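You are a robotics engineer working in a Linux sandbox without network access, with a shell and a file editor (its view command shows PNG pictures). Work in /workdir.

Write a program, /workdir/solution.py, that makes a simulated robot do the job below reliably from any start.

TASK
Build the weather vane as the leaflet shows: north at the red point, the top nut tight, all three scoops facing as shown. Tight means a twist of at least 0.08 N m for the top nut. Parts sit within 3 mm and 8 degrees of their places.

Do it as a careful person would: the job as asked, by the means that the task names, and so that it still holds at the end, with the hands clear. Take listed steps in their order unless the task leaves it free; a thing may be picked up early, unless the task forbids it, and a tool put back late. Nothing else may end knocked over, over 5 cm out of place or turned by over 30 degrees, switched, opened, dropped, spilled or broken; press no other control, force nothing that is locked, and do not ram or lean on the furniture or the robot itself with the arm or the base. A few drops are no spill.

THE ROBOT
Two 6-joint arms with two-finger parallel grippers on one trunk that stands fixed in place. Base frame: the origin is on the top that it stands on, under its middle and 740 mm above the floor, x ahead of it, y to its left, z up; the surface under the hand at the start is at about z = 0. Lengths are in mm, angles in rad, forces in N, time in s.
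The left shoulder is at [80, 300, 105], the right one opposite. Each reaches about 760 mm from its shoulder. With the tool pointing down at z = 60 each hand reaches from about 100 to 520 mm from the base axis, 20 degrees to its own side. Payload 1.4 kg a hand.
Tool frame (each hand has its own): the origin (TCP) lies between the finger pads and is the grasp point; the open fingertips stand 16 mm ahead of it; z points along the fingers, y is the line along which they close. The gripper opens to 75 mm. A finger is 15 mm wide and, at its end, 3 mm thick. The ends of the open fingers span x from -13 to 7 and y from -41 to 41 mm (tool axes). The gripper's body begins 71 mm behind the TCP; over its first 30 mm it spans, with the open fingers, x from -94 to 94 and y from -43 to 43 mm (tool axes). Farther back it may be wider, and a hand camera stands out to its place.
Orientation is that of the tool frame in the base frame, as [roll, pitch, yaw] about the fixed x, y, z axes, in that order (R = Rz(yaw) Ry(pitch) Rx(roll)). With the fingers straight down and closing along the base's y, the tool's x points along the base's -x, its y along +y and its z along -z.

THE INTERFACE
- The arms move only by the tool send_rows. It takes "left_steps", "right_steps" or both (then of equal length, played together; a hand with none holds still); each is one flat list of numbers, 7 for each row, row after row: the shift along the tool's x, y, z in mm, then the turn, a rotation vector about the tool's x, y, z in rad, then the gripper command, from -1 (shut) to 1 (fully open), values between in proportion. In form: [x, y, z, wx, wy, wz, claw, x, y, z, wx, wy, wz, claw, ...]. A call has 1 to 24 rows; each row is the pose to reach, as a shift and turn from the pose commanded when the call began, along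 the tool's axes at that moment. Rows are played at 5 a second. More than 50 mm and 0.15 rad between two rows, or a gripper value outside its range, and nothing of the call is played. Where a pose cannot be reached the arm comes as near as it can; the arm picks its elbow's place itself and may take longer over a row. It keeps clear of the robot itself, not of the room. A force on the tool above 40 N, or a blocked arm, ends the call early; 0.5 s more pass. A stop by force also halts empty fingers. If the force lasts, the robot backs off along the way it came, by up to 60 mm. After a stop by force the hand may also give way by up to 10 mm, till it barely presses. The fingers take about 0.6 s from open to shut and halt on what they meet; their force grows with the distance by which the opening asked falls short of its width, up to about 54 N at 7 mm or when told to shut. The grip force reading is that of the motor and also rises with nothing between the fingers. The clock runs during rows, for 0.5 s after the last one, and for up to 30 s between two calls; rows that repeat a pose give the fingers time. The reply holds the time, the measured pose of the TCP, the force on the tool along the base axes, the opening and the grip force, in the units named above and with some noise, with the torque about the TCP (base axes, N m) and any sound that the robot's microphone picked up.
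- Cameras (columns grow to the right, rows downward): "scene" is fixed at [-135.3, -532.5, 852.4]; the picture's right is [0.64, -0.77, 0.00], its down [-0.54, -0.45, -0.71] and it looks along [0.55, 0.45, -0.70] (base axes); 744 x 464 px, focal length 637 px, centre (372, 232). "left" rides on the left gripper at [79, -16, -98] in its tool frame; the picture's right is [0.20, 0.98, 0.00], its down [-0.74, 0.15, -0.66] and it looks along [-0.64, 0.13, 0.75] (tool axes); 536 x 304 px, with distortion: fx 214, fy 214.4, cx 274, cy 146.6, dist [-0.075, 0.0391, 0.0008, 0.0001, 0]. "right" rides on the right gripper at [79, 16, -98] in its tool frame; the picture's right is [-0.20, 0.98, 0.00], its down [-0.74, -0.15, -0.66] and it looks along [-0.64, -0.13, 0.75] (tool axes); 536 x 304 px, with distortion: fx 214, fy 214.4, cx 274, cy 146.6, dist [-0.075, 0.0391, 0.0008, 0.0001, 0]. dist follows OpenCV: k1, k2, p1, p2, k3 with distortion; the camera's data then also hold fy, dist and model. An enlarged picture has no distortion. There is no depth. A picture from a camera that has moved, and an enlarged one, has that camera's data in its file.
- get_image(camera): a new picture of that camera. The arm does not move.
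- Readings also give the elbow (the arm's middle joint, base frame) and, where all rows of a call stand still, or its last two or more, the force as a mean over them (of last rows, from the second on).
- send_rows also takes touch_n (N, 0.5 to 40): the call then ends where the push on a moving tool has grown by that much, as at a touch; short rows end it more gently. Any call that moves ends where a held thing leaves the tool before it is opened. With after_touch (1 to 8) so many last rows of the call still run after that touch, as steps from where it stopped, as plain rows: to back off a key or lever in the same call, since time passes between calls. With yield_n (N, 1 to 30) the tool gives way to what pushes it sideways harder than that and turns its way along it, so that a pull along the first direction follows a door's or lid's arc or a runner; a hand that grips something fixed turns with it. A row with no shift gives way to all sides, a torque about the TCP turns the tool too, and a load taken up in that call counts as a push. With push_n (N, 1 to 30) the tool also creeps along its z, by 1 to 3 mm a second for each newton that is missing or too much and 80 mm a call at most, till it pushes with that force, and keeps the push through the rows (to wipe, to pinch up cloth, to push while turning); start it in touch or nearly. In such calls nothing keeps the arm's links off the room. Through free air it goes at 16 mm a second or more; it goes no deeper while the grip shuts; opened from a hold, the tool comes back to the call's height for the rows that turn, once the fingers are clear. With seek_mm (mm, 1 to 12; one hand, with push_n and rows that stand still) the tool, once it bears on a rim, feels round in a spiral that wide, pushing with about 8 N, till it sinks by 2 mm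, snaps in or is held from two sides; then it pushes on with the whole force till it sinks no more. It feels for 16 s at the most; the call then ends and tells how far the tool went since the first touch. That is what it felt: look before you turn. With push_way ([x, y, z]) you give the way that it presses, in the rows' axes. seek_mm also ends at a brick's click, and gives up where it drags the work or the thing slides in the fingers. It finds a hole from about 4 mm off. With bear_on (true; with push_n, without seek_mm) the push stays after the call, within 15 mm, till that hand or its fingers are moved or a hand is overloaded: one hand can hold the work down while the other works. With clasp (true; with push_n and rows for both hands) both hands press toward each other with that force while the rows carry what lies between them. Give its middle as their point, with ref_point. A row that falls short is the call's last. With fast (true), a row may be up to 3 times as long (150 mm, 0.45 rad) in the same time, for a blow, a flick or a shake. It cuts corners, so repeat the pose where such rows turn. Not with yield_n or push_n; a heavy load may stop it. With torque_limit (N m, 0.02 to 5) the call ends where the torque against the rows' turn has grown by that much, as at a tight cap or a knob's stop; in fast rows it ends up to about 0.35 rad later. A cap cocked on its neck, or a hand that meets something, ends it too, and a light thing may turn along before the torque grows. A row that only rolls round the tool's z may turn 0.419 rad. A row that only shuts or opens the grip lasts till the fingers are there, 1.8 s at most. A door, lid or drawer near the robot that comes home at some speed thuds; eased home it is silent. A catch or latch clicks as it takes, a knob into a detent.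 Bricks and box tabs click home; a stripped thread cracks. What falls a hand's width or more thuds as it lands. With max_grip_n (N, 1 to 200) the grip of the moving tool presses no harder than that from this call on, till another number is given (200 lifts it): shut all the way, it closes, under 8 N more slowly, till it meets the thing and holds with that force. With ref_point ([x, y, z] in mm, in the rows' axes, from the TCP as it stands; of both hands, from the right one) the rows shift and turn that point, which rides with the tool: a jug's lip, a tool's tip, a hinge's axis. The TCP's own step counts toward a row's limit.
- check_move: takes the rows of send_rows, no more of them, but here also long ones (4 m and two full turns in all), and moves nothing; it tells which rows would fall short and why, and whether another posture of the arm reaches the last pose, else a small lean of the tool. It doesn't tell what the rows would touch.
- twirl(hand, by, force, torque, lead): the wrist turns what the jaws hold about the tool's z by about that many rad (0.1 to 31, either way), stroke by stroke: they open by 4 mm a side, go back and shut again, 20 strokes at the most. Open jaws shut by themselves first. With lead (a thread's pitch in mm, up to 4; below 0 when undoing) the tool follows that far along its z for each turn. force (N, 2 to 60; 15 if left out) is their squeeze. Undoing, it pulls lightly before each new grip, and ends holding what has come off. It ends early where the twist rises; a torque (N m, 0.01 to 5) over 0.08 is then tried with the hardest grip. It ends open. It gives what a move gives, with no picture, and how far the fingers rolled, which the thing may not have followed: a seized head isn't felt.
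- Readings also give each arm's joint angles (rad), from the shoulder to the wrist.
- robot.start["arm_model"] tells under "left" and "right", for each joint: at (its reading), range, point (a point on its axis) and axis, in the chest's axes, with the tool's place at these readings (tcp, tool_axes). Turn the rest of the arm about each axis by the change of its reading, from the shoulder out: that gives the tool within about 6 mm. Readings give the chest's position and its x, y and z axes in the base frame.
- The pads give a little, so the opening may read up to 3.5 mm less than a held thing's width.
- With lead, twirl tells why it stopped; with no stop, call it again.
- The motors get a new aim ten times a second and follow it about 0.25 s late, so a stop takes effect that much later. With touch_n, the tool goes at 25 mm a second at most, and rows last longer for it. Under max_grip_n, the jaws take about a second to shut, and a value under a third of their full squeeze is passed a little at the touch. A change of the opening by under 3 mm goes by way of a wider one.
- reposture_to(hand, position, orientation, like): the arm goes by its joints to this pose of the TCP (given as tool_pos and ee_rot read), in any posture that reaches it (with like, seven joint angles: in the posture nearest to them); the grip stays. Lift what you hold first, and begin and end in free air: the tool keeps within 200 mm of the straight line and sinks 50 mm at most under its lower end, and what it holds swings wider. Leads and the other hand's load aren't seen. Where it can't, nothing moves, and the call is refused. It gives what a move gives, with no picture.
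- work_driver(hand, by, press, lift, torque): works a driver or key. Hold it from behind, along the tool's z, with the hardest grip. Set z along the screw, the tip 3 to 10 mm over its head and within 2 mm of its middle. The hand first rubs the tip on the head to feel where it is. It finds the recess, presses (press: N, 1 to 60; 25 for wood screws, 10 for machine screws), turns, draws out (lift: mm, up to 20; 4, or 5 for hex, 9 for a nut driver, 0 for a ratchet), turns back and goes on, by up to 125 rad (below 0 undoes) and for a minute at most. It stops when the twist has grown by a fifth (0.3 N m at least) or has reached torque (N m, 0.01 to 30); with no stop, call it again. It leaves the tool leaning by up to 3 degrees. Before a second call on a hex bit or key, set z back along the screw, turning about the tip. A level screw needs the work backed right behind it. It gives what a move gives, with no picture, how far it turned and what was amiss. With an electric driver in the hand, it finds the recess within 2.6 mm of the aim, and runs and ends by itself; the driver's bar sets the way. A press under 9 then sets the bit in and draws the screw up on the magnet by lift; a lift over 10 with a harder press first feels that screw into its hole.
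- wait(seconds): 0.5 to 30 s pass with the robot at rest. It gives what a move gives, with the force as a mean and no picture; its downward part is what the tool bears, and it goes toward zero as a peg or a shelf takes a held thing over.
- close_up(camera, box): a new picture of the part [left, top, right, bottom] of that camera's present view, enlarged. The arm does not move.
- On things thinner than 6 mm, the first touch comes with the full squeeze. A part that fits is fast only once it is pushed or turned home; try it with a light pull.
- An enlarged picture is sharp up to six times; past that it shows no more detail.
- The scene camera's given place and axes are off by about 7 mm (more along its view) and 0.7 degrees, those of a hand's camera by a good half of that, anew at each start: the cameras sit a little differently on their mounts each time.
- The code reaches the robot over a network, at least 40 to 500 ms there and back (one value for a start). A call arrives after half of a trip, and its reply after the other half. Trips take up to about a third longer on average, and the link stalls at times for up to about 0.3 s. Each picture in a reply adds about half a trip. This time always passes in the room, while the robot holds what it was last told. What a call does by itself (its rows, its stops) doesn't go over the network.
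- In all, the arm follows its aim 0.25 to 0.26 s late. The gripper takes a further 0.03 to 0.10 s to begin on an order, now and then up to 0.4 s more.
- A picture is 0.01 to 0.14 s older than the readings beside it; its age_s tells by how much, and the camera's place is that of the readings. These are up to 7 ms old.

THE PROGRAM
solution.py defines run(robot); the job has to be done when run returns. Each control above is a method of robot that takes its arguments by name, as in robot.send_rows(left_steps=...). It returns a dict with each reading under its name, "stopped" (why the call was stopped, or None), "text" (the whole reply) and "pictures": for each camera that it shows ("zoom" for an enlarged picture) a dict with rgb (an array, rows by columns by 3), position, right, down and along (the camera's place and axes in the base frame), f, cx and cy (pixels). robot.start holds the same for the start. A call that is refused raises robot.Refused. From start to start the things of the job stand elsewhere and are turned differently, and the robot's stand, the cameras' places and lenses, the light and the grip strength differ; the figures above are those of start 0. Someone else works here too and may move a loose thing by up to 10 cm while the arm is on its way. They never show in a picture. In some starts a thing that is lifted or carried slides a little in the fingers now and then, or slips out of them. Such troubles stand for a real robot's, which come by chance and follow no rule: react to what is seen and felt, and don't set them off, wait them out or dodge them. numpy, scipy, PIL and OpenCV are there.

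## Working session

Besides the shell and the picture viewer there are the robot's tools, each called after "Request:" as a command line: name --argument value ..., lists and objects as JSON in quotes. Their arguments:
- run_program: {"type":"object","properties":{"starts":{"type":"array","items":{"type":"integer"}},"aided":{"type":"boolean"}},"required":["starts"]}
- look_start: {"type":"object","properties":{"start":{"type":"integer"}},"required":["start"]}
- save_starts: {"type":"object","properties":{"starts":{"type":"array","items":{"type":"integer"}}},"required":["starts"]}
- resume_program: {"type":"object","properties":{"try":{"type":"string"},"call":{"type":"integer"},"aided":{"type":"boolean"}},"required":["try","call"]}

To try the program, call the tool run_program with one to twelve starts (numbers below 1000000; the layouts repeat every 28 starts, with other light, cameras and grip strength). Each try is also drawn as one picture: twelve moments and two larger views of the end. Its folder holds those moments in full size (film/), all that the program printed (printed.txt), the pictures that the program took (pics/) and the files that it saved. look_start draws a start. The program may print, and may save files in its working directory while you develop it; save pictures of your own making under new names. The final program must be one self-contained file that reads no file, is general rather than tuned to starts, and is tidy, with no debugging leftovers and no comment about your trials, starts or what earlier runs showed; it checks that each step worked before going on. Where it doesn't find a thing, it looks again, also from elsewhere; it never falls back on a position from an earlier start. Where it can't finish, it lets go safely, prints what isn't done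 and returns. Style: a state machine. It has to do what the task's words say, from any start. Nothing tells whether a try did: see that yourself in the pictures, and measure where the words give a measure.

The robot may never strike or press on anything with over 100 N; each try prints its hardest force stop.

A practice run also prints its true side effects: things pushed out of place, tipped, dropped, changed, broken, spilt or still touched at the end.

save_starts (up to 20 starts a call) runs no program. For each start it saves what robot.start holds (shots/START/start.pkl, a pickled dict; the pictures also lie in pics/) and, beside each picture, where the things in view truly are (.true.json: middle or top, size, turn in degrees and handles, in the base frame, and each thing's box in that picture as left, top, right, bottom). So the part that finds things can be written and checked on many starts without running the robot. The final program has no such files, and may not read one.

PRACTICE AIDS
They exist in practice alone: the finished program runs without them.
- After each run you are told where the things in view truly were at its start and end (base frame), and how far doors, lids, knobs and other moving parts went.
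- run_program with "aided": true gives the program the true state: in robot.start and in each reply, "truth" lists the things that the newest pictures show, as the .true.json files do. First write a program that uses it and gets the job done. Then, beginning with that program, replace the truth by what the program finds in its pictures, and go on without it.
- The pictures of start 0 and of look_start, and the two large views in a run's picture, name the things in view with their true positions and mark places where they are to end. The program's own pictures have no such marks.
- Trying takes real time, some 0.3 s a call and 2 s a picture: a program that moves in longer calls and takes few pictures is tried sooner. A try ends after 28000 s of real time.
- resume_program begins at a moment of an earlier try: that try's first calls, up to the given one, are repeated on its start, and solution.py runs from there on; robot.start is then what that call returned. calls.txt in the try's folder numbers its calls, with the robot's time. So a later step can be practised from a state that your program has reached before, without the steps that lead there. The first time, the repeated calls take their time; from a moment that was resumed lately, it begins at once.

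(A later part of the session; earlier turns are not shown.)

```bash
cd /workdir; wc -l src/*.py; cat src/m_states.py
```

```text
   104 src/a_geom.py
   158 src/b_shape.py
    83 src/c_parts.py
   256 src/d_fit.py
   135 src/e_kin.py
   217 src/f_arm.py
   334 src/g_room.py
   144 src/h_cal.py
   272 src/i_find.py
   254 src/j_grip.py
   254 src/k_work.py
   326 src/l_hand.py
   297 src/m_states.py
  2834 total


# ---------------------------------------------------------------- the job

class Builder:
    """The job as a state machine: each state is a method that returns the next one."""

    MOST_STATES, MOST_SETBACKS, MOST_SETBACKS_A_PART = 600, 40, 12

    def __init__(self, robot):
        link = Link(robot)
        self.robot, self.room = robot, Room([Arm(link, 'left'), Arm(link, 'right')])
        self.troubles = Setback, robot.Refused, ValueError
        self.calibrated = self.tight = self.relaying = False
        self.thing = self.plan = self.failed = self.unreviewed = None
        self.fit_tries = self.wheel_turns = self.handovers = 0
        self.setbacks, self.relays = collections.Counter(), collections.Counter()

    @property
    def holder(self):
        return next((arm for arm in self.room.arms if arm.held), None)

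    def run(self, state):
        for _ in range(self.MOST_STATES):
            try:
                checkpoint(self, state)
                state = state()
            except self.troubles as trouble:
                print(f'Setback: {trouble}.')
                note(traceback.format_exc() if isinstance(trouble, ValueError) else '')
                self.setbacks[self.thing] += 1
                if self.setbacks[self.thing] > self.MOST_SETBACKS_A_PART or self.setbacks.total() > self.MOST_SETBACKS:
                    break
                self.failed, state = state, self.recover
            if state is None:
                break
        self.finish()

    def calibrate(self):
        """Finds the base, and learns by it how the arms differ from their readings."""
        if self.room.base is None:
            find_base(self.room)
        for arm in self.room.arms:
            learn_arm(self.room, arm)
            self.room.park(arm)
        self.calibrated = True
        return self.survey

    def survey(self):
        survey(self.room, self.room.things, False)
        return self.choose

    def choose(self):
        """Takes up the next step of the leaflet; after the last, every part is looked at once more."""
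        room = self.room
        if room.part('nut').fitted and not self.tight:
            self.thing = room.part('nut')
            return self.tighten
        todo = [thing for thing in room.things if not thing.fitted]
        if todo:
            alike = [thing for thing in todo if thing.kind == todo[0].kind]
            self.thing, self.wheel_turns = min(alike, key=lambda t: (self.setbacks[t], t.pose is None)), 0
            self.unreviewed = None
            if self.thing.kind == 'scoop':
                find_wheel(room)
            return self.locate
        if self.unreviewed is None:
            self.unreviewed = room.things[::-1]
        if not self.unreviewed:
            return None
        self.thing = self.unreviewed[0]
        return self.check

    def locate(self):
        """Looks at the part from close by, and searches for it if it is not where it was."""
        room, thing = self.room, self.thing
        for fallen in (None, thing.last is not None, True):
            if fallen is not None:
                survey(room, [thing], fallen, thing.last)
            if thing.pose is not None and inspect(room, thing):
                return self.prepare
        raise Setback(f'the {thing.kind} is not found')

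    def prepare(self):
        """Chooses a hand and a grip that take the part to its place: at once, by way of a spot, or of the other hand."""
        room, thing, best = self.room, self.thing, (np.inf, None, None)
        room.bound_leaflet()
        goal = goal_of(room, thing.kind, 0.6 + 1.5 * self.wheel_turns)
        either_end = thing.kind == 'sleeve' and thing.pose[2, 2] < 0.9
        starts = [thing.pose, thing.pose @ SLEEVE_FLIP] if either_end else [thing.pose]
        ways = (Planner.plan, 0), (plan_relay, 2 + 2 * self.relays[thing]), (plan_handover, 3)
        for daring, (way, extra) in itertools.product((False, True), ways):
            extra += 8 * daring
            for start in starts if best[0] > extra + 2 else []:
                plan = way(Planner(room, thing, daring), start, goal)
                if plan and plan.cost + extra < best[0]:
                    best = plan.cost + extra, plan, way
        if best[1] is None:
            thing.pose = None
            raise Setback(f'no grip is found for the {thing.kind}')
        self.plan, self.relaying, thing.pose = best[1], best[2] is plan_relay, best[1].start
        note('plan', thing.kind, self.plan.arm.name, 'cost %.1f lean %.0f' % (best[0], angle_between(self.plan.grip[:3, 2], -Z) / DEG), 'turn', round(self.plan.turn / DEG, 1), best[2].__name__)
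        return self.turn if self.plan.turn else self.take

    def turn(self):
        """Brings a free socket of the wheel round to where the hand can serve it."""
        self.wheel_turns += 1
        if self.wheel_turns > 4:
            raise Setback('the wheel does not come round')
        turn_wheel(self.room, self.plan.turn)
        find_wheel(self.room)
        return self.prepare

    def take(self):
        """Picks the part up. Should it have to be taken again, another grip is favoured."""
        room, thing, plan = self.room, self.thing, self.plan
        thing.tries.append((plan.arm.side, thing.pose @ plan.grip, 2))
        try:
            line_up(room, thing, plan)
        except Refusal:
            thing.tries.append((*thing.tries[-1][:2], 10))
            note('refused')
            if len(thing.tries) > 30:
                raise
            return self.prepare
        grasp(room, thing, plan)
        self.fit_tries = self.handovers = 0
        lift(room, plan.arm)
        return self.carry

    def carry(self):
        """Sees how the part lies in the hand and takes it to above its place, if it can go there so."""
        room, thing, arm = self.room, self.thing, self.holder
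        seen = any(fit_held(room, arm, [arm.look(apply(arm.tool @ arm.grip, np.vstack(thing.shape.corners)), border)])
                   for border in (20, 45))
        if self.relaying or self.fit_tries > 5 or not seen:
            return self.put_down
        planner, goal = Planner(room, thing), goal_of(room, thing.kind)
        plan = planner.plan_held(arm, goal)
        if (plan is None or plan.cost > 4) and self.handovers < 2:
            passing = Handover(planner, arm, goal).plan(inv(arm.grip), arm.reading('grip_width') + 1.5)
            if passing and (plan is None or passing.cost + 2 < plan.cost):
                self.plan = passing
                return self.hand_over
        if plan is None:
            return self.put_down
        self.plan = plan
        self.go_above()
        return self.fit

    def go_above(self):
        arm, plan = self.plan.arm, self.plan
        q = arm.joints(raised_by(plan.seat @ inv(arm.grip), (plan.rise, plan.rise / 2, 0)))
        self.room.make_way(arm, q, arm.load())
        self.room.travel(arm, q[0])

    def hand_over(self):
        """Holds the part out, and takes it with the other hand by a grip that suits its place."""
        room, thing, plan, giver = self.room, self.thing, self.plan, self.holder
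        self.handovers += 1
        room.send_away(plan.arm)
        room.travel(giver, giver.joints(plan.start @ inv(giver.grip)))
        fit_held(room, giver, [giver.look(apply(plan.start, np.vstack(thing.shape.corners)), 20)])
        thing.info = stiffness(2.5, 2 * DEG)
        approach(room, plan.arm, thing.pose @ plan.grip, plan.width + plan.spare)
        seen = look_at(room, plan.arm, thing)
        if seen is not None and norm(apply(seen, thing.shape.middle) - thing.centre) < 8:
            thing.pose = seen
        grasp(room, thing, plan)
        let_go(giver)
        giver.glide(backed_by(giver.aimed, [35])[0], 8)
        room.park(giver)
        return self.carry

    def put_down(self):
        """Lays the held part on a free spot, to take it anew."""
        room, thing, arm, planned = self.room, self.thing, self.holder, self.relaying
        planner, places = Planner(room, thing), resting_places(room, thing)
        if planned:
            places = Goal([self.plan.seat, *places.poses], places.rise, np.r_[-5, places.costs])
        plan = planner.plan_held(arm, places) or planner.plan_held(arm, any_way_down(arm, places))
        if plan is None:
            raise Setback(f'the {thing.kind} cannot be laid down')
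        self.plan, self.relaying = plan, True
        self.go_above()
        lay_down(arm, plan.seat)
        let_go(arm)
        thing.pose = plan.seat
        thing.last = thing.centre
        self.relays[thing] += 1
        withdraw(room, arm)
        if not planned or self.relays[thing] > 3:
            raise Setback(f'the {thing.kind} had to be laid down again')
        return self.locate

    def fit(self):
        """Lines the part up with its place by the cameras of both hands, and sets it there by feel."""
        room, thing, arm = self.room, self.thing, self.holder
        self.fit_tries += 1
        target = room.part('wheel') if thing.kind == 'scoop' else room.base
        plug = SCOOP_PLUG if thing.kind == 'scoop' else SIGN_PLUG if thing.kind in SIGNS else None
        top, foot = (plug.depth, plug.foot) if plug else (MAST_TOP - STACK[thing.kind], np.eye(4))
        place, seat = inv(target.pose) @ self.plan.seat, self.plan.seat
        mouth = shifted(seat @ foot, top * Z)
        postures = arm.joints(raised_by(seat @ inv(arm.grip), (self.plan.rise, top / 2, 0)))
        lookers = side_view(room, arm, postures, apply(mouth, box(16, 16, (-12, 25))))
        points = apply(mouth, box(24, 24, (-50, 40)) if thing.kind in STACK else box(44, 44, (-16, 50)))
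        for height in (top + 6, None):
            measure(room, arm, lookers, target, points)
            seat = target.pose @ place
            if height:
                arm.glide(shifted(seat, height * Z) @ inv(arm.grip), 4, 2)
        if plug:
            ways = tilt_ways(room, arm, seat, plug)
            home = plug_in(arm, seat, plug, ways[(self.fit_tries - 1) % len(ways)])
        elif thing.kind == 'nut':
            home, seat = start_nut(room, arm, seat), shifted(seat, NUT_TRAVEL * Z)
        else:
            home = thread_on(arm, seat, top)
        if not home:
            raise Setback(f'the {thing.kind} does not go in')
        let_go(arm)
        thing.pose, thing.fitted = seat, True
        withdraw(room, arm)
        return self.check

    def check(self):
        """Looks whether the part sits at its place; one that does not is taken up again."""
        room, thing, astray = self.room, self.thing, []
        for attempt in range(5):
            arm = room.arms[attempt] if attempt < 2 else visit_fitted(room, thing, attempt)
            found = sight_fitted(room, arm, thing) if arm else None
            if found:
                step = difference(found.pose, thing.pose)
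                if norm(step[:3]) < 2.6 and norm(step[3:5]) < 6 * DEG and (thing.kind in STACK or abs(step[5]) < 7 * DEG):
                    self.unreviewed = self.unreviewed and self.unreviewed[1:]
                    return self.choose
                astray.append(found)
        if thing.kind == 'nut':
            self.tight = False
        thing.last = thing.centre
        if len(astray) < 2:
            thing.pose, thing.fitted = None, False
            raise Setback(f'the {thing.kind} is not seen at its place')
        thing.note(max(astray, key=lambda f: f.score))
        thing.fitted = thing.kind == 'nut'
        raise Setback(f'the {thing.kind} does not sit right')

    def tighten(self):
        tighten_nut(self.room)
        self.tight = True
        return self.check

    def recover(self):
        """Frees the hands after a setback, and goes on from what is still held."""
        room, thing, holder = self.room, self.thing, self.holder
        lost = holder is not None and holder.empty
        if lost:
            thing.last, thing.pose, holder.held, holder = holder.tool[:3, 3], None, None, None
        for arm in room.arms:
            if arm is not holder and room.base is not None:
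                if arm.opening == 0 and not arm.empty:
                    let_go(arm)
                if room.clearance(arm, arm.q[None], arm.load(), room.obstacles(arm))[0] < 8:
                    withdraw(room, arm)
        if holder and self.failed != self.recover:
            lift(room, holder)
        if self.failed in (self.fit, self.check, self.tighten) and self.setbacks[thing] % 2 == 0:
            follow_base(room, room.other(holder))
        if lost and self.failed == self.fit:
            thing.pose, thing.fitted = self.plan.seat, True
            return self.check
        return self.carry if holder else self.choose if self.calibrated else self.calibrate

    def finish(self):
        """Leaves the hands empty and clear, and tells what is not done."""
        room = self.room
        if self.holder and not self.holder.empty:
            with contextlib.suppress(*self.troubles):
                self.put_down()
        for arm in room.arms:
            with contextlib.suppress(*self.troubles):
                if arm.held:
                    room.park(arm)
                    lower(room, arm)
            with contextlib.suppress(*self.troubles):
                if arm.opening == 0:
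                    let_go(arm)
                    withdraw(room, arm)
                room.park(arm)
        undone = [thing.kind for thing in room.things if not thing.fitted] + ['tightening the nut'] * (not self.tight)
        print(f'Not done: {", ".join(undone)}.' if undone else 'The weather vane is built.')


def run(robot):
    builder = Builder(robot)
    builder.run(builder.calibrate)
```

```bash
cd /workdir; cat src/k_work.py
```

```text
# ---------------------------------------------------------------- where the parts go

SIGN_TURNS = {'north': 0, 'west': 1, 'south': 2, 'east': 3}
STACK = {'sleeve': DISC_TOP, 'arrow': DISC_TOP + 65, 'wheel': DISC_TOP + 110, 'nut': SHOULDER + 1}
SLEEVE_FLIP = pose(65 * Z, rot(X * np.pi))
SCOOP_SEATS = [spin(k * 2 * np.pi / 3) @ upright((WHEEL_RING, -STEM_BACK, WHEEL_SOCKET_FLOOR - STEM_END), np.pi / 2)
               for k in range(3)]


def goal_of(room, kind, turning=None):
    """Where a part is to go; a scoop may count on a turn of the wheel at the cost turning."""
    base = room.base.pose
    if kind in SIGNS:
        seat = base @ spin(SIGN_TURNS[kind] * np.pi / 2) @ pose((SOCKET_RING, 0, DISC_TOP))
        return Goal([seat, seat @ spin(np.pi)], 24)
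    if kind in STACK:
        return Goal([base @ upright(STACK[kind] * Z, yaw * DEG) for yaw in range(0, 360, 10)], MAST_TOP - STACK[kind] + 12)
    seats = [room.part('wheel').pose @ seat for seat in SCOOP_SEATS]
    seats = [seat for seat in seats if all(norm(seat[:3, 3] - thing.pose[:3, 3]) > 30 for thing in room.rotor())]
    turns = np.zeros(1) if turning is None else np.arange(-180, 180, 10) * DEG
    poses = [room.about_mast(turn) @ seat for seat in seats for turn in turns]
    turns = np.tile(turns, len(seats))
    return Goal(poses, WHEEL_SOCKET_TOP - WHEEL_SOCKET_FLOOR + 14, (turns != 0) * (turning or 0) + 0.15 * np.abs(turns), turns)


def resting_places(room, thing, count=7):
    """Poses in which a part lies still, on the spots with the most room round them."""
    shape, radius = thing.shape, norm(thing.shape.half)
    obstacles = room.obstacles(but=[thing, room.board])

    def apart(points):
        return np.min([t.shape.gap(apply(inv(t.pose), points), 200) for t in obstacles], 0)

    def lies_free(T, level):
        points = apply(T, shape.filling[:, :3])
        return room.floor(points).max() <= level and apart(points).min() > 8

    spots = np.array([(x, y, 0.0) for x in range(180, 500, 20) for y in range(-400, 401, 20)])
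    spots[:, 2] = room.floor(spots)
    even = np.ptp(room.floor(spots[:, None] + ring(min(radius, 35) + 10, 0, 12)), axis=1) == 0
    gaps = apart(spots + 10 * Z)
    costs = np.maximum(1 - (gaps - radius) / 70, 0) + np.linalg.norm(spots - [300, 0, 0], axis=1) / 900
    costs[~even | (gaps < min(radius, 35) + 12)] = np.inf
    places = []
    for _ in range(count):
        i = costs.argmin()
        if np.isfinite(costs[i]):
            ways = [(laid(shape, turn, spots[i]), costs[i] + rest[4]) for rest in STEADY[thing.kind] for turn in turns_of(rest)]
            places += [way for way in ways if lies_free(way[0], spots[i, 2])]
            costs[np.linalg.norm(spots - spots[i], axis=1) < 90] = np.inf
    if not places:
        raise Setback(f'no free spot to lay the {thing.kind} on')
    return Goal([T for T, _ in places], 25, [cost for _, cost in places])


def any_way_down(arm, places):
    """The same spots, for a part that is laid down with the hand turned much as it is."""
    shape = arm.held.shape
    corners = [apply(T, np.vstack(shape.corners)) for T in places.poses]
    spots = thinned(np.array([np.r_[apply(T, shape.middle)[:2], c[:, 2].min()] for T, c in zip(places.poses, corners)]), 20)
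    turns = [leaning((0, 0, 0), heading * DEG, lean * DEG)[:3, :3] @ arm.grip[:3, :3]
             for heading in range(-90, 91, 30) for lean in (0, 25, 50)]
    return Goal([laid(shape, turn, spot) for spot in spots for turn in turns], places.rise)


def plan_relay(planner, start, goal):
    """A plan that lays a part down so that a second grip can take it to its goal."""
    room = planner.room
    places = resting_places(room, planner.thing)
    onward = np.full(len(places.poses), np.inf)
    for arm in room.arms:
        ends = planner.costs + planner.reach(arm, planner.grips, goal).min(1)
        grips, ends = planner.grips[np.isfinite(ends)], ends[np.isfinite(ends)]
        for i, T in enumerate(places.poses if len(grips) else []):
            tools = T @ grips
            high = (tools[:, 2, :3] @ BODY_BALLS[:, :3].T - BODY_BALLS[:, 3]).min(1) + tools[:, 2, 3] > room.floor(T[:3, 3]) + 3
            onward[i] = min(onward[i], np.min((ends + strain(planner.taking(arm, tools)))[high], initial=np.inf))
    places.costs += onward
    for _ in range(5):
        plan = planner.plan(start, places)
        if plan is None or planner.plan(plan.seat, goal, 200):
            return plan
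        places.costs[[norm(difference(T, plan.seat) / [1, 1, 1, 0.02, 0.02, 0.02]) < 40 for T in places.poses]] = np.inf
    return None


# ---------------------------------------------------------------- close looks

def anchor(room, view, target):
    """Corrects the pose of a view by the edges of a thing whose place is known."""
    room.screen(view, [target])
    starts = [target.pose] + [start.pose for start in slide(target.shape, [target.pose], view, 7, 1, 0.8)]
    found = best_fit(target.shape, starts, [view], stiffness(1.4, 0.15 * DEG), tries=0, reaches=(3, 2, 1.2, 0.8))
    show('anchor', view, [(target.shape, found.pose)], found, target.pose)
    if found.score > 0.3:
        view.pose = target.pose @ inv(found.pose) @ view.pose


def look_at(room, arm, thing):
    """Where a loose part is, by a look from the hand that is about to take it; None if it is gone."""
    view = room.screen(arm.look(thing.corners, 16), [thing])
    starts = [thing.pose] + [start.pose for start in slide(thing.shape, [thing.pose], view, 10, 1, 0.7)]
    found = best_fit(thing.shape, starts, [view], thing.info, tries=12)
    show('look ' + thing.kind, view, [(thing.shape, found.pose)], found, thing.pose)
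    there = found.score > 0.28 and colour_share(view, thing.kind, found.pose) > 0.5
    return found.pose if there and (thing.kind != 'scoop' or stem_seen(view, found.pose) > -0.2) else None


def fit_held(room, arm, views):
    """Finds how the held part lies between the pads. Returns whether the views show it."""
    if arm.empty:
        raise Setback(f'the {arm.held.kind} has slipped out')
    thing, tool = arm.held, arm.tool
    thing.pose, axes = tool @ arm.grip, np.kron(np.eye(2), tool[:3, :3])
    views = [room.screen(view, [thing]) for view in views]
    rock, good = (4 * DEG, 0.5) if thing.kind == 'scoop' else (0.7 * DEG, 0.62)
    spins = thing.kind in ('arrow', 'wheel')

    def prior(shift, turn):
        spread = np.linalg.inv(axes @ stiffness([shift, 1.0, shift], [rock, turn, rock]) @ axes.T)
        spread[3:, 3:] += spins * (3 * DEG) ** 2 * np.outer(thing.pose[:3, 2], thing.pose[:3, 2])
        return np.linalg.inv(spread)

    def seek(T):
        starts = [shifted(T, depth * unit(thing.centre - views[-1].eye)) for depth in (0, -3.5, 3.5, -7, 7)]
        found = best_fit(thing.shape, starts, views, prior(2, 3 * DEG), None, 16, good + 0.08, (3, 2, 1.2, 0.8))
        if found.score > good:
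            return found
        wide, slips = prior(7, 15 * DEG), itertools.product((-7, 0, 7), (-7, 0, 7), range(-30, 31, 10))
        starts = [tool @ pose((x, 0, z + 6), rot(Y * pitch * DEG)) @ pose(-6 * Z) @ inv(tool) @ T for x, z, pitch in slips]
        rough = sorted((fit(thing.shape, start, views, wide, (4, 2), 70, T) for start in starts), key=lambda f: -f.score)
        slid = best_fit(thing.shape, [f.pose for f in rough[:4]], views, wide, T, 10, good + 0.08, (3, 2, 1.2, 0.8))
        return slid if slid.score > found.score + 0.05 else found

    def stem_lacks(T):
        return thing.kind == 'scoop' and sum(stem_seen(view, T) for view in views) < -0.15

    found = seek(thing.pose)
    if stem_lacks(found.pose) or spins and found.score < 0.5:
        spun = seek(best_spin(thing.kind, found.pose, views))
        found = found if spins and found.score > spun.score else spun
    for view in views:
        show('held ' + thing.kind, view, [(thing.shape, found.pose)], found, thing.pose)
    if found.score < 0.22 or colour_share(views[-1], thing.kind, found.pose) < 0.4 or stem_lacks(found.pose):
        return False
    arm.grip, thing.pose = inv(tool) @ found.pose, found.pose
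    return True


def read_wheel(room, views, span=60):
    """Finds how far the wheel has turned, within span degrees or whole thirds of a turn. Returns whether it is seen."""
    wheel, rotor = room.part('wheel'), room.rotor()
    views = [room.screen(view, rotor) for view in views]
    starts = [wheel.pose @ spin(yaw * DEG) for yaw in range(-span, span + 1, 3)]
    prior = stiffness(1.5 if len(views) == 1 else 0.6, np.array([0.8, 0.8, 4]) * DEG)
    fits = [fit(wheel.shape, start.pose, views, prior, (3, 2, 1.2), anchor=pose(wheel.pose[:3, 3], start.pose[:3, :3]))
            for start in slide(wheel.shape, starts, views[0], 4, 3, 0.8)]
    found = max(fits, key=lambda f: f.score, default=Fit(wheel.pose))
    for view in views:
        show('wheel', view, [(wheel.shape, found.pose)], found, wheel.pose)
    if found.score < 0.33:
        return False

    def match(turn):
        places = [room.about_mast(turn) @ thing.pose for thing in rotor if thing is not wheel]
        return sum(colour_share(views[0], 'scoop', T) for T in places) - 0.1 * abs(turn)

    turn = difference(found.pose, wheel.pose)[5]
    turn_rotor(room, max((turn + third * 2 * np.pi / 3 for third in ((-1, 0, 1) if span == 60 else (0,))), key=match))
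    return True


def turn_rotor(room, turn):
    for thing in room.rotor():
        thing.pose = room.about_mast(turn) @ thing.pose


def find_wheel(room):
    """Looks at the wheel on the mast from above, to see how it is turned."""
    wheel = room.part('wheel')
    points = apply(wheel.pose, np.vstack([ring(74, 18, 12), ring(40, 8, 6)]))
    for attempt in range(4):
        eyes, _, elevation, distance = room.around(points.mean(0), (190, 330), (25 * DEG, 75 * DEG))
        costs = distance / 400 - elevation + attempt * room.random.uniform(0, 0.5, len(eyes))
        arm = room.arms[(attempt + 1) % 2]
        if room.visit(arm, points, eyes, costs, subject=room.rotor()) and read_wheel(room, [arm.look(points)]):
            return
    raise Setback('the wheel is not seen on the mast')


def measure(room, arm, lookers, target, points):
    """Finds where the held part is against the target, by pictures that show both."""
    views = [looker.look(points) for looker in lookers]
    if target.kind == 'wheel':
        read_wheel(room, views, 6)
    for view in views:
        anchor(room, view, target)
    if not fit_held(room, arm, views):
        raise Setback(f'the {arm.held.kind} is not seen in the hand')


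def side_view(room, arm, postures, points):
    """Sends the second arm to where it sees the points across the first one's line of sight. Returns who can look."""
    helper, middle = room.other(arm), points.mean(0)
    own = azimuth((arm.tool_at(postures[0]) @ arm.camera())[:3, 3] - middle)
    busy = arm.body(postures, hand_balls(arm.side, arm.reading('grip_width') + 4))
    for distances in ((150, 330), (250, 480)):
        eyes, bearing, elevation, distance = room.around(middle, distances, (5 * DEG, 50 * DEG))
        costs = 1.5 * np.cos(bearing - own) ** 2 + distance / 400 + np.abs(elevation - 20 * DEG)
        if room.visit(helper, points, eyes, costs, busy, 18):
            return [helper, arm]
    return [arm]


def sight_fitted(room, arm, thing):
    """A fit of a part that has been let go at its place, by a picture from where an arm is; None if it is not seen."""
    target = room.part('wheel') if thing.kind == 'scoop' else room.base
    points = np.vstack([thing.corners, apply(thing.pose, box(50, 50, (-20, 0)))])
    if thing.kind in ('scoop', 'wheel'):
        points = np.vstack([points, room.part('wheel').corners])
    if arm.blind(apply(inv(arm.tool @ arm.camera()), thing.corners)).mean() > 0.6:
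        return None
    view = arm.look(points)
    if thing.kind in ('scoop', 'wheel') and not read_wheel(room, [view]):
        return None
    anchor(room, view, target)
    room.screen(view, [thing])
    turns = range(-180, 180, 4) if thing.kind == 'arrow' else (0,)
    starts = [start.pose for start in slide(thing.shape, [thing.pose @ spin(turn * DEG) for turn in turns], view, 3, 1)]
    if not starts:
        return None
    seat = pose(thing.pose[:3, 3], starts[0][:3, :3])
    prior = stiffness((1, 1, 4), np.array([2, 2, 3]) * DEG)
    found = best_fit(thing.shape, [shifted(seat, h * Z) for h in (0, 4, 8, 12)], [view], prior, tries=8, good=0.6)
    show('check ' + thing.kind, view, [(thing.shape, found.pose)], found, seat)
    if found.score < 0.36 or found.share < 0.25 or colour_share(view, thing.kind, found.pose) < 0.5:
        return None
    if thing.kind == 'arrow':
        thing.pose = seat
    return found


def visit_fitted(room, thing, attempt):
    """Takes an arm to a fresh view of a part on the vane. Returns the arm, or None."""
    arms = sorted(room.arms, key=lambda a: norm(thing.centre[:2] - [60, 300 * a.side]))
    for arm in arms[::-1] if attempt % 2 else arms:
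        eyes, _, elevation, distance = room.around(thing.centre, (170, 340), (12 * DEG, 55 * DEG))
        facing = np.abs(unit(eyes - thing.centre) @ thing.pose[:3, 0]) * (thing.kind in SIGNS)
        costs = distance / 300 + np.abs(elevation - 30 * DEG) - 0.6 * facing + room.random.uniform(0, 0.4, len(eyes))
        if room.visit(arm, thinned(thing.corners, 10), eyes, costs, subject=[thing]):
            return arm
    return None
```

```bash
cd /workdir; cat src/l_hand.py
```

```text
# ---------------------------------------------------------------- handling the parts

GRIP_FORCES = {**dict.fromkeys((*SIGNS, 'scoop'), 30), **dict.fromkeys(STACK, 22)}


def approach(room, arm, tool, opening):
    """Brings the open hand to where it starts straight for a pose."""
    q = arm.joints(backed_by(tool, (BACK_OFF, BACK_OFF / 2, 0)))
    if slack(q).min() < 0:
        raise Refusal(f'the {arm.name} arm cannot reach that far')
    room.make_way(arm, q, arm.load(opening))
    room.travel(arm, q[0], opening, q[1:])


def line_up(room, thing, plan):
    """Brings the open hand in front of a part, until its camera sees the part where the hand is aimed."""
    for _ in range(3):
        approach(room, plan.arm, thing.pose @ plan.grip, plan.width + plan.spare)
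        seen = look_at(room, plan.arm, thing)
        miss = np.inf if seen is None else norm(apply(seen, thing.shape.middle) - thing.centre)
        if miss > 14:
            break
        thing.pose = seen
        if miss < 5:
            return
    raise Setback(f'the {thing.kind} is not where it was')


def grasp(room, thing, plan):
    """Moves the open fingers round a part and shuts them on it; for a low grip they feel their way to the floor."""
    arm, tool = plan.arm, thing.pose @ plan.grip
    balls = placed(finger_pair(plan.width), tool)
    height = (balls[:, 2] - balls[:, 3] - room.floor(balls[:, :3])).min()
    hover = shifted(tool, 4 * Z) if height < 3.5 else tool
    arm.glide(backed_by(hover, [25])[0], 20)
    arm.glide(hover, 8, 1)
    arm.settle(hover, 1.2)
    if height < 3.5:
        arm.glide(shifted(arm.aimed, -(height + 6.5) * Z), 4, 1)
    arm.set_jaws(0, 2, max_grip_n=GRIP_FORCES[thing.kind])
    report(arm, 'shut')
    width = arm.reading('grip_width')
    if arm.empty or not plan.width - 5 < width < plan.width + 2.5:
        raise Setback(f'the fingers have missed the {thing.kind}')
    offset = difference(inv(tool) @ arm.tool, np.eye(4)) * [1, 0, 1, 0, 1, 0]
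    arm.held, arm.grip = thing, inv(plan.grip @ nudged(np.eye(4), offset))


def lift(room, arm):
    """Raises the held part out of whatever it stands in or on."""
    part = arm.tool @ arm.grip
    local = apply(inv(room.base.pose), part[:3, 3])
    on_mast = arm.held.kind in STACK and norm(local[:2]) < 8
    height = max(MAST_TOP + 10 - local[2], 0) if on_mast else 20
    way = part[:3, 2] if part[2, 2] > 0.96 and not on_mast else Z
    arm.glide(shifted(arm.tool, height * way), 5, 1)


def let_go(arm, spare=9):
    arm.set_jaws(min(arm.reading('grip_width') + 1.5 + spare, 75), 1)
    arm.held = None


def withdraw(room, arm):
    """Draws the empty hand away from what it is close to."""
    start, load, obstacles = arm.aimed, arm.load(), room.obstacles(arm)
    ways = [(way, length) for length in (35, 20) for way in (-start[:3, 2], unit(Z - start[:3, 2]), Z)]

    def merit(choice):
        q = arm.joints(np.array([shifted(start, choice[0] * choice[1] * share) for share in (0.3, 0.6, 1)]))
        return min(room.clearance(arm, q, load, obstacles, 10).min(), 1) + choice[1] / 30 if slack(q).min() > 0.01 else -np.inf

    way, length = max(ways, key=lambda choice: round(merit(choice), 1))
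    if merit((way, length)) > -np.inf:
        arm.glide(shifted(start, way * length), 10, 1)


class Guide:
    """Leads the foot of a held part about its seat, while the springs of the arm's joints press it gently."""

    def __init__(self, arm, seat, foot=np.eye(4)):
        self.arm, self.seat, self.hold = arm, seat @ foot, arm.grip @ foot
        self.state = np.r_[difference(inv(self.seat) @ arm.aimed @ self.hold, np.eye(4)), np.zeros(3)]
        self.bias = np.zeros(3)

    @property
    def place(self):
        return (inv(self.seat) @ self.arm.tool @ self.hold)[:3, 3]

    @property
    def height(self):
        return self.place[2]

    @staticmethod
    def stage(rows, height, down=0.0, shift=(0, 0), push=(0, 0), turn=(0, 0, 0)):
        """Where the foot is to be after some rows, and the forces with which it is to press; in the seat's frame."""
        return rows, np.r_[shift, height, turn, push, -down]

    def go(self, *stages, rest=2):
        """Plays stages. Returns how far the foot then stands above where it was sent."""
        rows = []
        for count, end in stages:
            for state in np.linspace(self.state, end, count + 1)[1:]:
                foot = self.seat @ pose(state[:3] + self.bias, rot(state[3:6]))
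                rows.append(self.arm.pressing(foot @ inv(self.hold), foot[:3, 3], self.seat[:3, :3] @ state[6:]))
            self.state = end
        stopped = self.arm.play(rows, rest)
        report(self.arm, 'guide %s h=%.1f' % (self.state[[2, 8]], self.height), self.seat @ inv(self.hold) @ self.arm.grip)
        if stopped:
            raise Setback(f'the {self.arm.name} arm was held up ({stopped})')
        return self.height - self.state[2]

    def hover(self, stage):
        """Plays a stage in free air, and makes up for how far the friction in the joints leaves the foot off."""
        self.go(stage)
        for _ in range(3):
            miss = self.state[:3] - self.place
            if norm(miss * [1, 1, 0.5]) < 1:
                break
            self.bias = np.clip(self.bias + 0.7 * miss, -4, 4)
            self.go((1, self.state))

    def sink(self, height, down, *stages, give=2.2):
        """Plays stages that end at a height; if the foot hangs, it is rubbed round. Returns whether it gets there."""
        if self.go(*stages) < give:
            return True
        rounds = [self.stage(1, height + 1, down, push=force * np.array([np.cos(angle), np.sin(angle)]))
                  for angle, force in zip(np.arange(20) * 0.65, np.linspace(0.8, 2.4, 20))]
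        return self.go(*rounds, self.stage(2, height, down)) < give

    def relax(self):
        self.go(self.stage(3, max(self.height, 0), turn=self.state[3:6]), rest=1)


def thread_on(arm, seat, top):
    """Lowers a part over the tip of the mast, which stands top above its seat. Returns whether it gets home."""
    guide, stage = Guide(arm, seat), Guide.stage
    guide.hover(stage(1, top + 3))
    if not (guide.sink(top - 4, 0.8, stage(5, top - 2), stage(3, top - 4, 0.8))
            and guide.sink(top - 15, 1.0, stage(5, top - 12, 0.5), stage(4, top - 15, 1.0))):
        return False
    for height in np.linspace(top - 15, 2, int(top / 45) + 2)[1:]:
        if not guide.sink(height, 0.5, stage(12, height, 0.5), give=4):
            return False
    guide.go(stage(4, 0, 2))
    guide.relax()
    return True


# How a tab or stem is set into its socket: its foot, how deep it goes, by how much it is tilted and set
# aside along x and y, how far its lowest corner then dips, and how hard it is swept across.
Plug = collections.namedtuple('Plug', 'foot depth tilts offsets dip sweep')
SIGN_PLUG = Plug(np.eye(4), SOCKET_TOP - DISC_TOP, np.array([7, 5]) * DEG, np.array([1.6, 2.2]), 0.0, 1.2)
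SCOOP_PLUG = Plug(pose((STEM_BACK, 0, STEM_END)), WHEEL_SOCKET_TOP - WHEEL_SOCKET_FLOOR, np.array([18, 9]) * DEG,
                  np.array([2.4, 2.2]), 1.0, 1.6)


def tilt_of(plug, way):
    return np.cross(Z, np.r_[plug.tilts * way, 0])


def tilt_ways(room, arm, seat, plug):
    """The ways to which the held part can be tilted over its socket, the easiest first."""
    ways = [np.array(way) for way in itertools.product((1, -1), repeat=2)]
    tools = np.array([seat @ plug.foot @ pose((plug.depth - 1) * Z, rot(tilt_of(plug, way))) @ inv(arm.grip @ plug.foot)
                      for way in ways])
    q = arm.joints(tools)
    good = slack(q) > 0.04
    gaps = room.clearance(arm, q[good], hand_balls(arm.side, arm.reading('grip_width')), room.obstacles(arm), 12)
    merits = np.minimum(slack(q[good]), 0.3) * 30 + gaps
    return [np.array(ways)[good][i] for i in np.argsort(-merits) if gaps[i] > 0.5] or [np.zeros(2)]


def plug_in(arm, seat, plug, way):
    """Dips one corner of the tilted foot into the socket, sweeps it to the far wall, rights it and lets it sink."""
    guide, stage = Guide(arm, seat, plug.foot), Guide.stage
    top, tilt, aside, push = plug.depth - plug.dip, tilt_of(plug, way), -way * plug.offsets, way * plug.sweep
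    guide.hover(stage(5, plug.depth + 4, 0, aside, turn=tilt))
    lag = guide.go(stage(5, top + 0.3, 2.5, aside, turn=tilt), stage(7, top - 0.5, 2.5, push=push, turn=tilt),
                   stage(5, top - 2.5, 3, push=0.7 * push, turn=tilt / 2), stage(5, top - 5, 3, push=0.25 * push))
    if lag > 2.2 or not guide.sink(0, 3, stage(6, 0, 3)):
        return False
    beside = guide.go(stage(3, 0, 5)) < -6.5
    guide.relax()
    return not beside


def lay_down(arm, seat):
    guide = Guide(arm, seat)
    guide.go(Guide.stage(6, 4), Guide.stage(4, 0, 1))
    guide.relax()


def lower(room, arm):
    """Brings the held part straight down, as far as there is room."""
    q = arm.joints(raised_by(arm.aimed, -np.arange(0, 400, 3)))
    free = slack(q) > 0
    free[free] = room.clearance(arm, q[free], arm.load(), room.obstacles(arm)) > 0
    arm.follow(q[:max(np.argmin(np.r_[free, False]), 1)], 10, 1)


# ---------------------------------------------------------------- the nut

STROKE_STEP, ROW_TURN, NUT_TRAVEL = 5 * DEG, 0.13, 6.0
# The fingers slip on the nut at about three times the twist that is asked for, well short of turning the base.
TIGHTENING_GRIP, TIGHT_TWIST = 28, 0.085


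def turning_room(room, arm, seat, grip, count):
    """The postures of a hand that turns the nut clockwise step by step, and which of them it can take."""
    q = arm.joints(np.array([seat @ spin(-STROKE_STEP * step) @ grip for step in range(count)]))
    free = comfort(q) > 0.03
    free[free] = room.clearance(arm, q[free], hand_balls(arm.side, 40), room.obstacles(but=[room.part('nut')]), 10) > 2
    return q, free


def start_nut(room, arm, seat):
    """Sets the nut on the tip of the mast and gives it a first turn. Returns whether it took."""
    guide, stage, top = Guide(arm, seat), Guide.stage, MAST_TOP - STACK['nut']
    guide.hover(stage(1, top + 3))
    if not guide.sink(top - 3.5, 2.5, stage(5, top - 2, 1), stage(4, top - 3.5, 2.5), give=1.6):
        return False
    _, free = turning_room(room, arm, shifted(seat, NUT_TRAVEL * Z), inv(arm.grip), 20)
    span = max(np.argmin(np.r_[free, False]) - 1, 0) * STROKE_STEP
    guide.go(stage(int(span / ROW_TURN) + 1, guide.height - 0.3, 2.5, turn=-span * Z))
    guide.relax()
    return True


def plan_strokes(room, seat):
    """The arm and grip with the longest stroke: arm, grip, the nut's pose at its start, its span, its postures."""
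    choices = []
    for arm, lean in itertools.product(room.arms, (25, 35, 45, 55)):
        grip = leaning(11 * Z, 0, lean * DEG) @ pose((3, 0, -6))
        q, free = turning_room(room, arm, seat, grip, 110)
        for first in np.nonzero(free)[0]:
            steps = min(np.argmin(np.r_[free[first:], False]) - 1, 26)
            start = seat @ spin(-STROKE_STEP * first)
            if steps > 5 and comfort(arm.joints(backed_by(start @ grip, (BACK_OFF,))))[0] > 0:
                postures = q[first:first + steps + 1]
                merit = steps + 10 * comfort(postures).min() - abs(lean - 38) / 10
                choices.append((merit, arm, grip, start, steps * STROKE_STEP, postures))
    if not choices:
        raise Setback('no hand can turn the nut')
    return max(choices, key=lambda choice: choice[0])[1:]


def tighten_nut(room):
    """Turns the nut down stroke by stroke, until the last strokes meet enough more twist than the free ones."""
    nut, stage = room.part('nut'), Guide.stage
    seat = room.base.pose @ pose(STACK['nut'] * Z)
    height = float(np.clip(nut.pose[2, 3] - seat[2, 3], 0, NUT_TRAVEL))
    arm, grip, start, span, postures = plan_strokes(room, shifted(seat, 3 * Z))
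    room.make_way(arm, postures, arm.load(40))
    start, rows = shifted(start, -3 * Z), int(span / ROW_TURN) + 1
    tool = shifted(start, height * Z) @ grip
    approach(room, arm, tool, 40)
    arm.glide(backed_by(tool, [25])[0], 20)
    arm.glide(tool, 8, 1)
    arm.grip = inv(grip)
    guide, free, last, tight = Guide(arm, start), [], [], False
    for _ in range(1 if height > 4 else 4):
        guide.go(stage(rows, height, turn=-span * Z))
        free.append(arm.reading('wrist_torque')[2])
        guide.go(stage(rows, height), rest=0)
    for _ in range(int((NUT_TRAVEL + 3) * 2 * np.pi / span)):
        arm.set_jaws(0, 1, max_grip_n=TIGHTENING_GRIP)
        if abs(arm.reading('grip_width') - 25) > 3:
            raise Setback('the fingers have missed the nut')
        height = max(height - span / (2 * np.pi), 0)
        guide.go(stage(rows, height, 1, turn=-span * Z))
        (free if height > 2 else last).append(arm.reading('wrist_torque')[2])
        note('stroke', round(height, 1), 'torque', arm.reading('wrist_torque')[2], 'idle', round(np.median(free), 3))
        guide.go(stage(1, height, turn=-(span - 2 * DEG) * Z), rest=0)
        arm.set_jaws(40)
        nut.pose = shifted(seat, height * Z)
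        tight = height == 0 and len(last) > 3 and np.mean(last[-4:]) - np.median(free) > TIGHT_TWIST
        if tight:
            break
        guide.go(stage(rows, height), rest=0)
    withdraw(room, arm)
    if not tight:
        raise Setback('the nut does not come tight')


# ---------------------------------------------------------------- turning the wheel

def plan_push(room, turn):
    """Postures in which shut fingertips come down beside a socket, push the wheel round and rise again; or None."""
    wheel, rotor, way = room.part('wheel'), room.rotor(), np.sign(turn)
    turns = np.r_[np.zeros(4), np.linspace(0, turn, int(abs(turn) / 0.12) + 2), np.full(3, turn)]
    behind = np.r_[np.full(4, 14.0), np.zeros(len(turns) - 7), np.full(3, 9.0)] + 11.5
    heights = np.r_[50, 32, 15, np.zeros(len(turns) - 5), 20, 45] + 6.5
    moves, best = np.array([room.about_mast(-turn) for turn in turns]), (1.5, None, None)
    for arm, socket, lean, veer in itertools.product(room.arms, range(3), (20, 35, 50), (-30, 0, 30)):
        angles = socket * 2 * np.pi / 3 + turns - way * behind / 62
        tips = apply(wheel.pose, np.c_[62 * np.cos(angles), 62 * np.sin(angles), heights])
        heading = azimuth(tips.mean(0) - [60, 300 * arm.side, 0]) + veer * DEG
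        q = arm.joints(np.array([leaning(tip, heading, lean * DEG) @ pose((-3, 0, -14)) for tip in tips]))
        if comfort(q).min() > 0.03:
            load = hand_balls(arm.side, 0)
            gap = room.clearance(arm, q, load, room.obstacles(but=rotor), 12).min() + 4
            centres, radii = arm.balls(q, load[load[:, 2] < -2])
            centres = centres @ moves[:, :3, :3].transpose(0, 2, 1) + moves[:, None, :3, 3]
            gap = min(gap, room.gaps(centres, radii, rotor[:1], 12).min() + 5, room.gaps(centres, radii, rotor[1:], 12).min() - 2)
            best = max(best, (gap + 5 * min(comfort(q).min(), 0.3), arm, q), key=lambda choice: choice[0])
    return best[1:] if best[1] else None


def turn_wheel(room, turn):
    """Pushes the wheel round by this angle, or by as much of it as a hand can."""
    other_way = turn - np.sign(turn) * 2 * np.pi
    for angle in (turn, turn / 2, other_way, other_way / 2, turn / 3, other_way / 4):
        push = plan_push(room, angle)
        if push:
            arm, q = push
            room.send_away(room.other(arm))
            room.travel(arm, q[0], 0)
            arm.follow(q[1:4], 10)
            arm.follow(q[4:-3], 5, 2)
            turn_rotor(room, angle)
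            arm.follow(q[-3:], 10)
            return
    raise Setback('no hand can turn the wheel')
```

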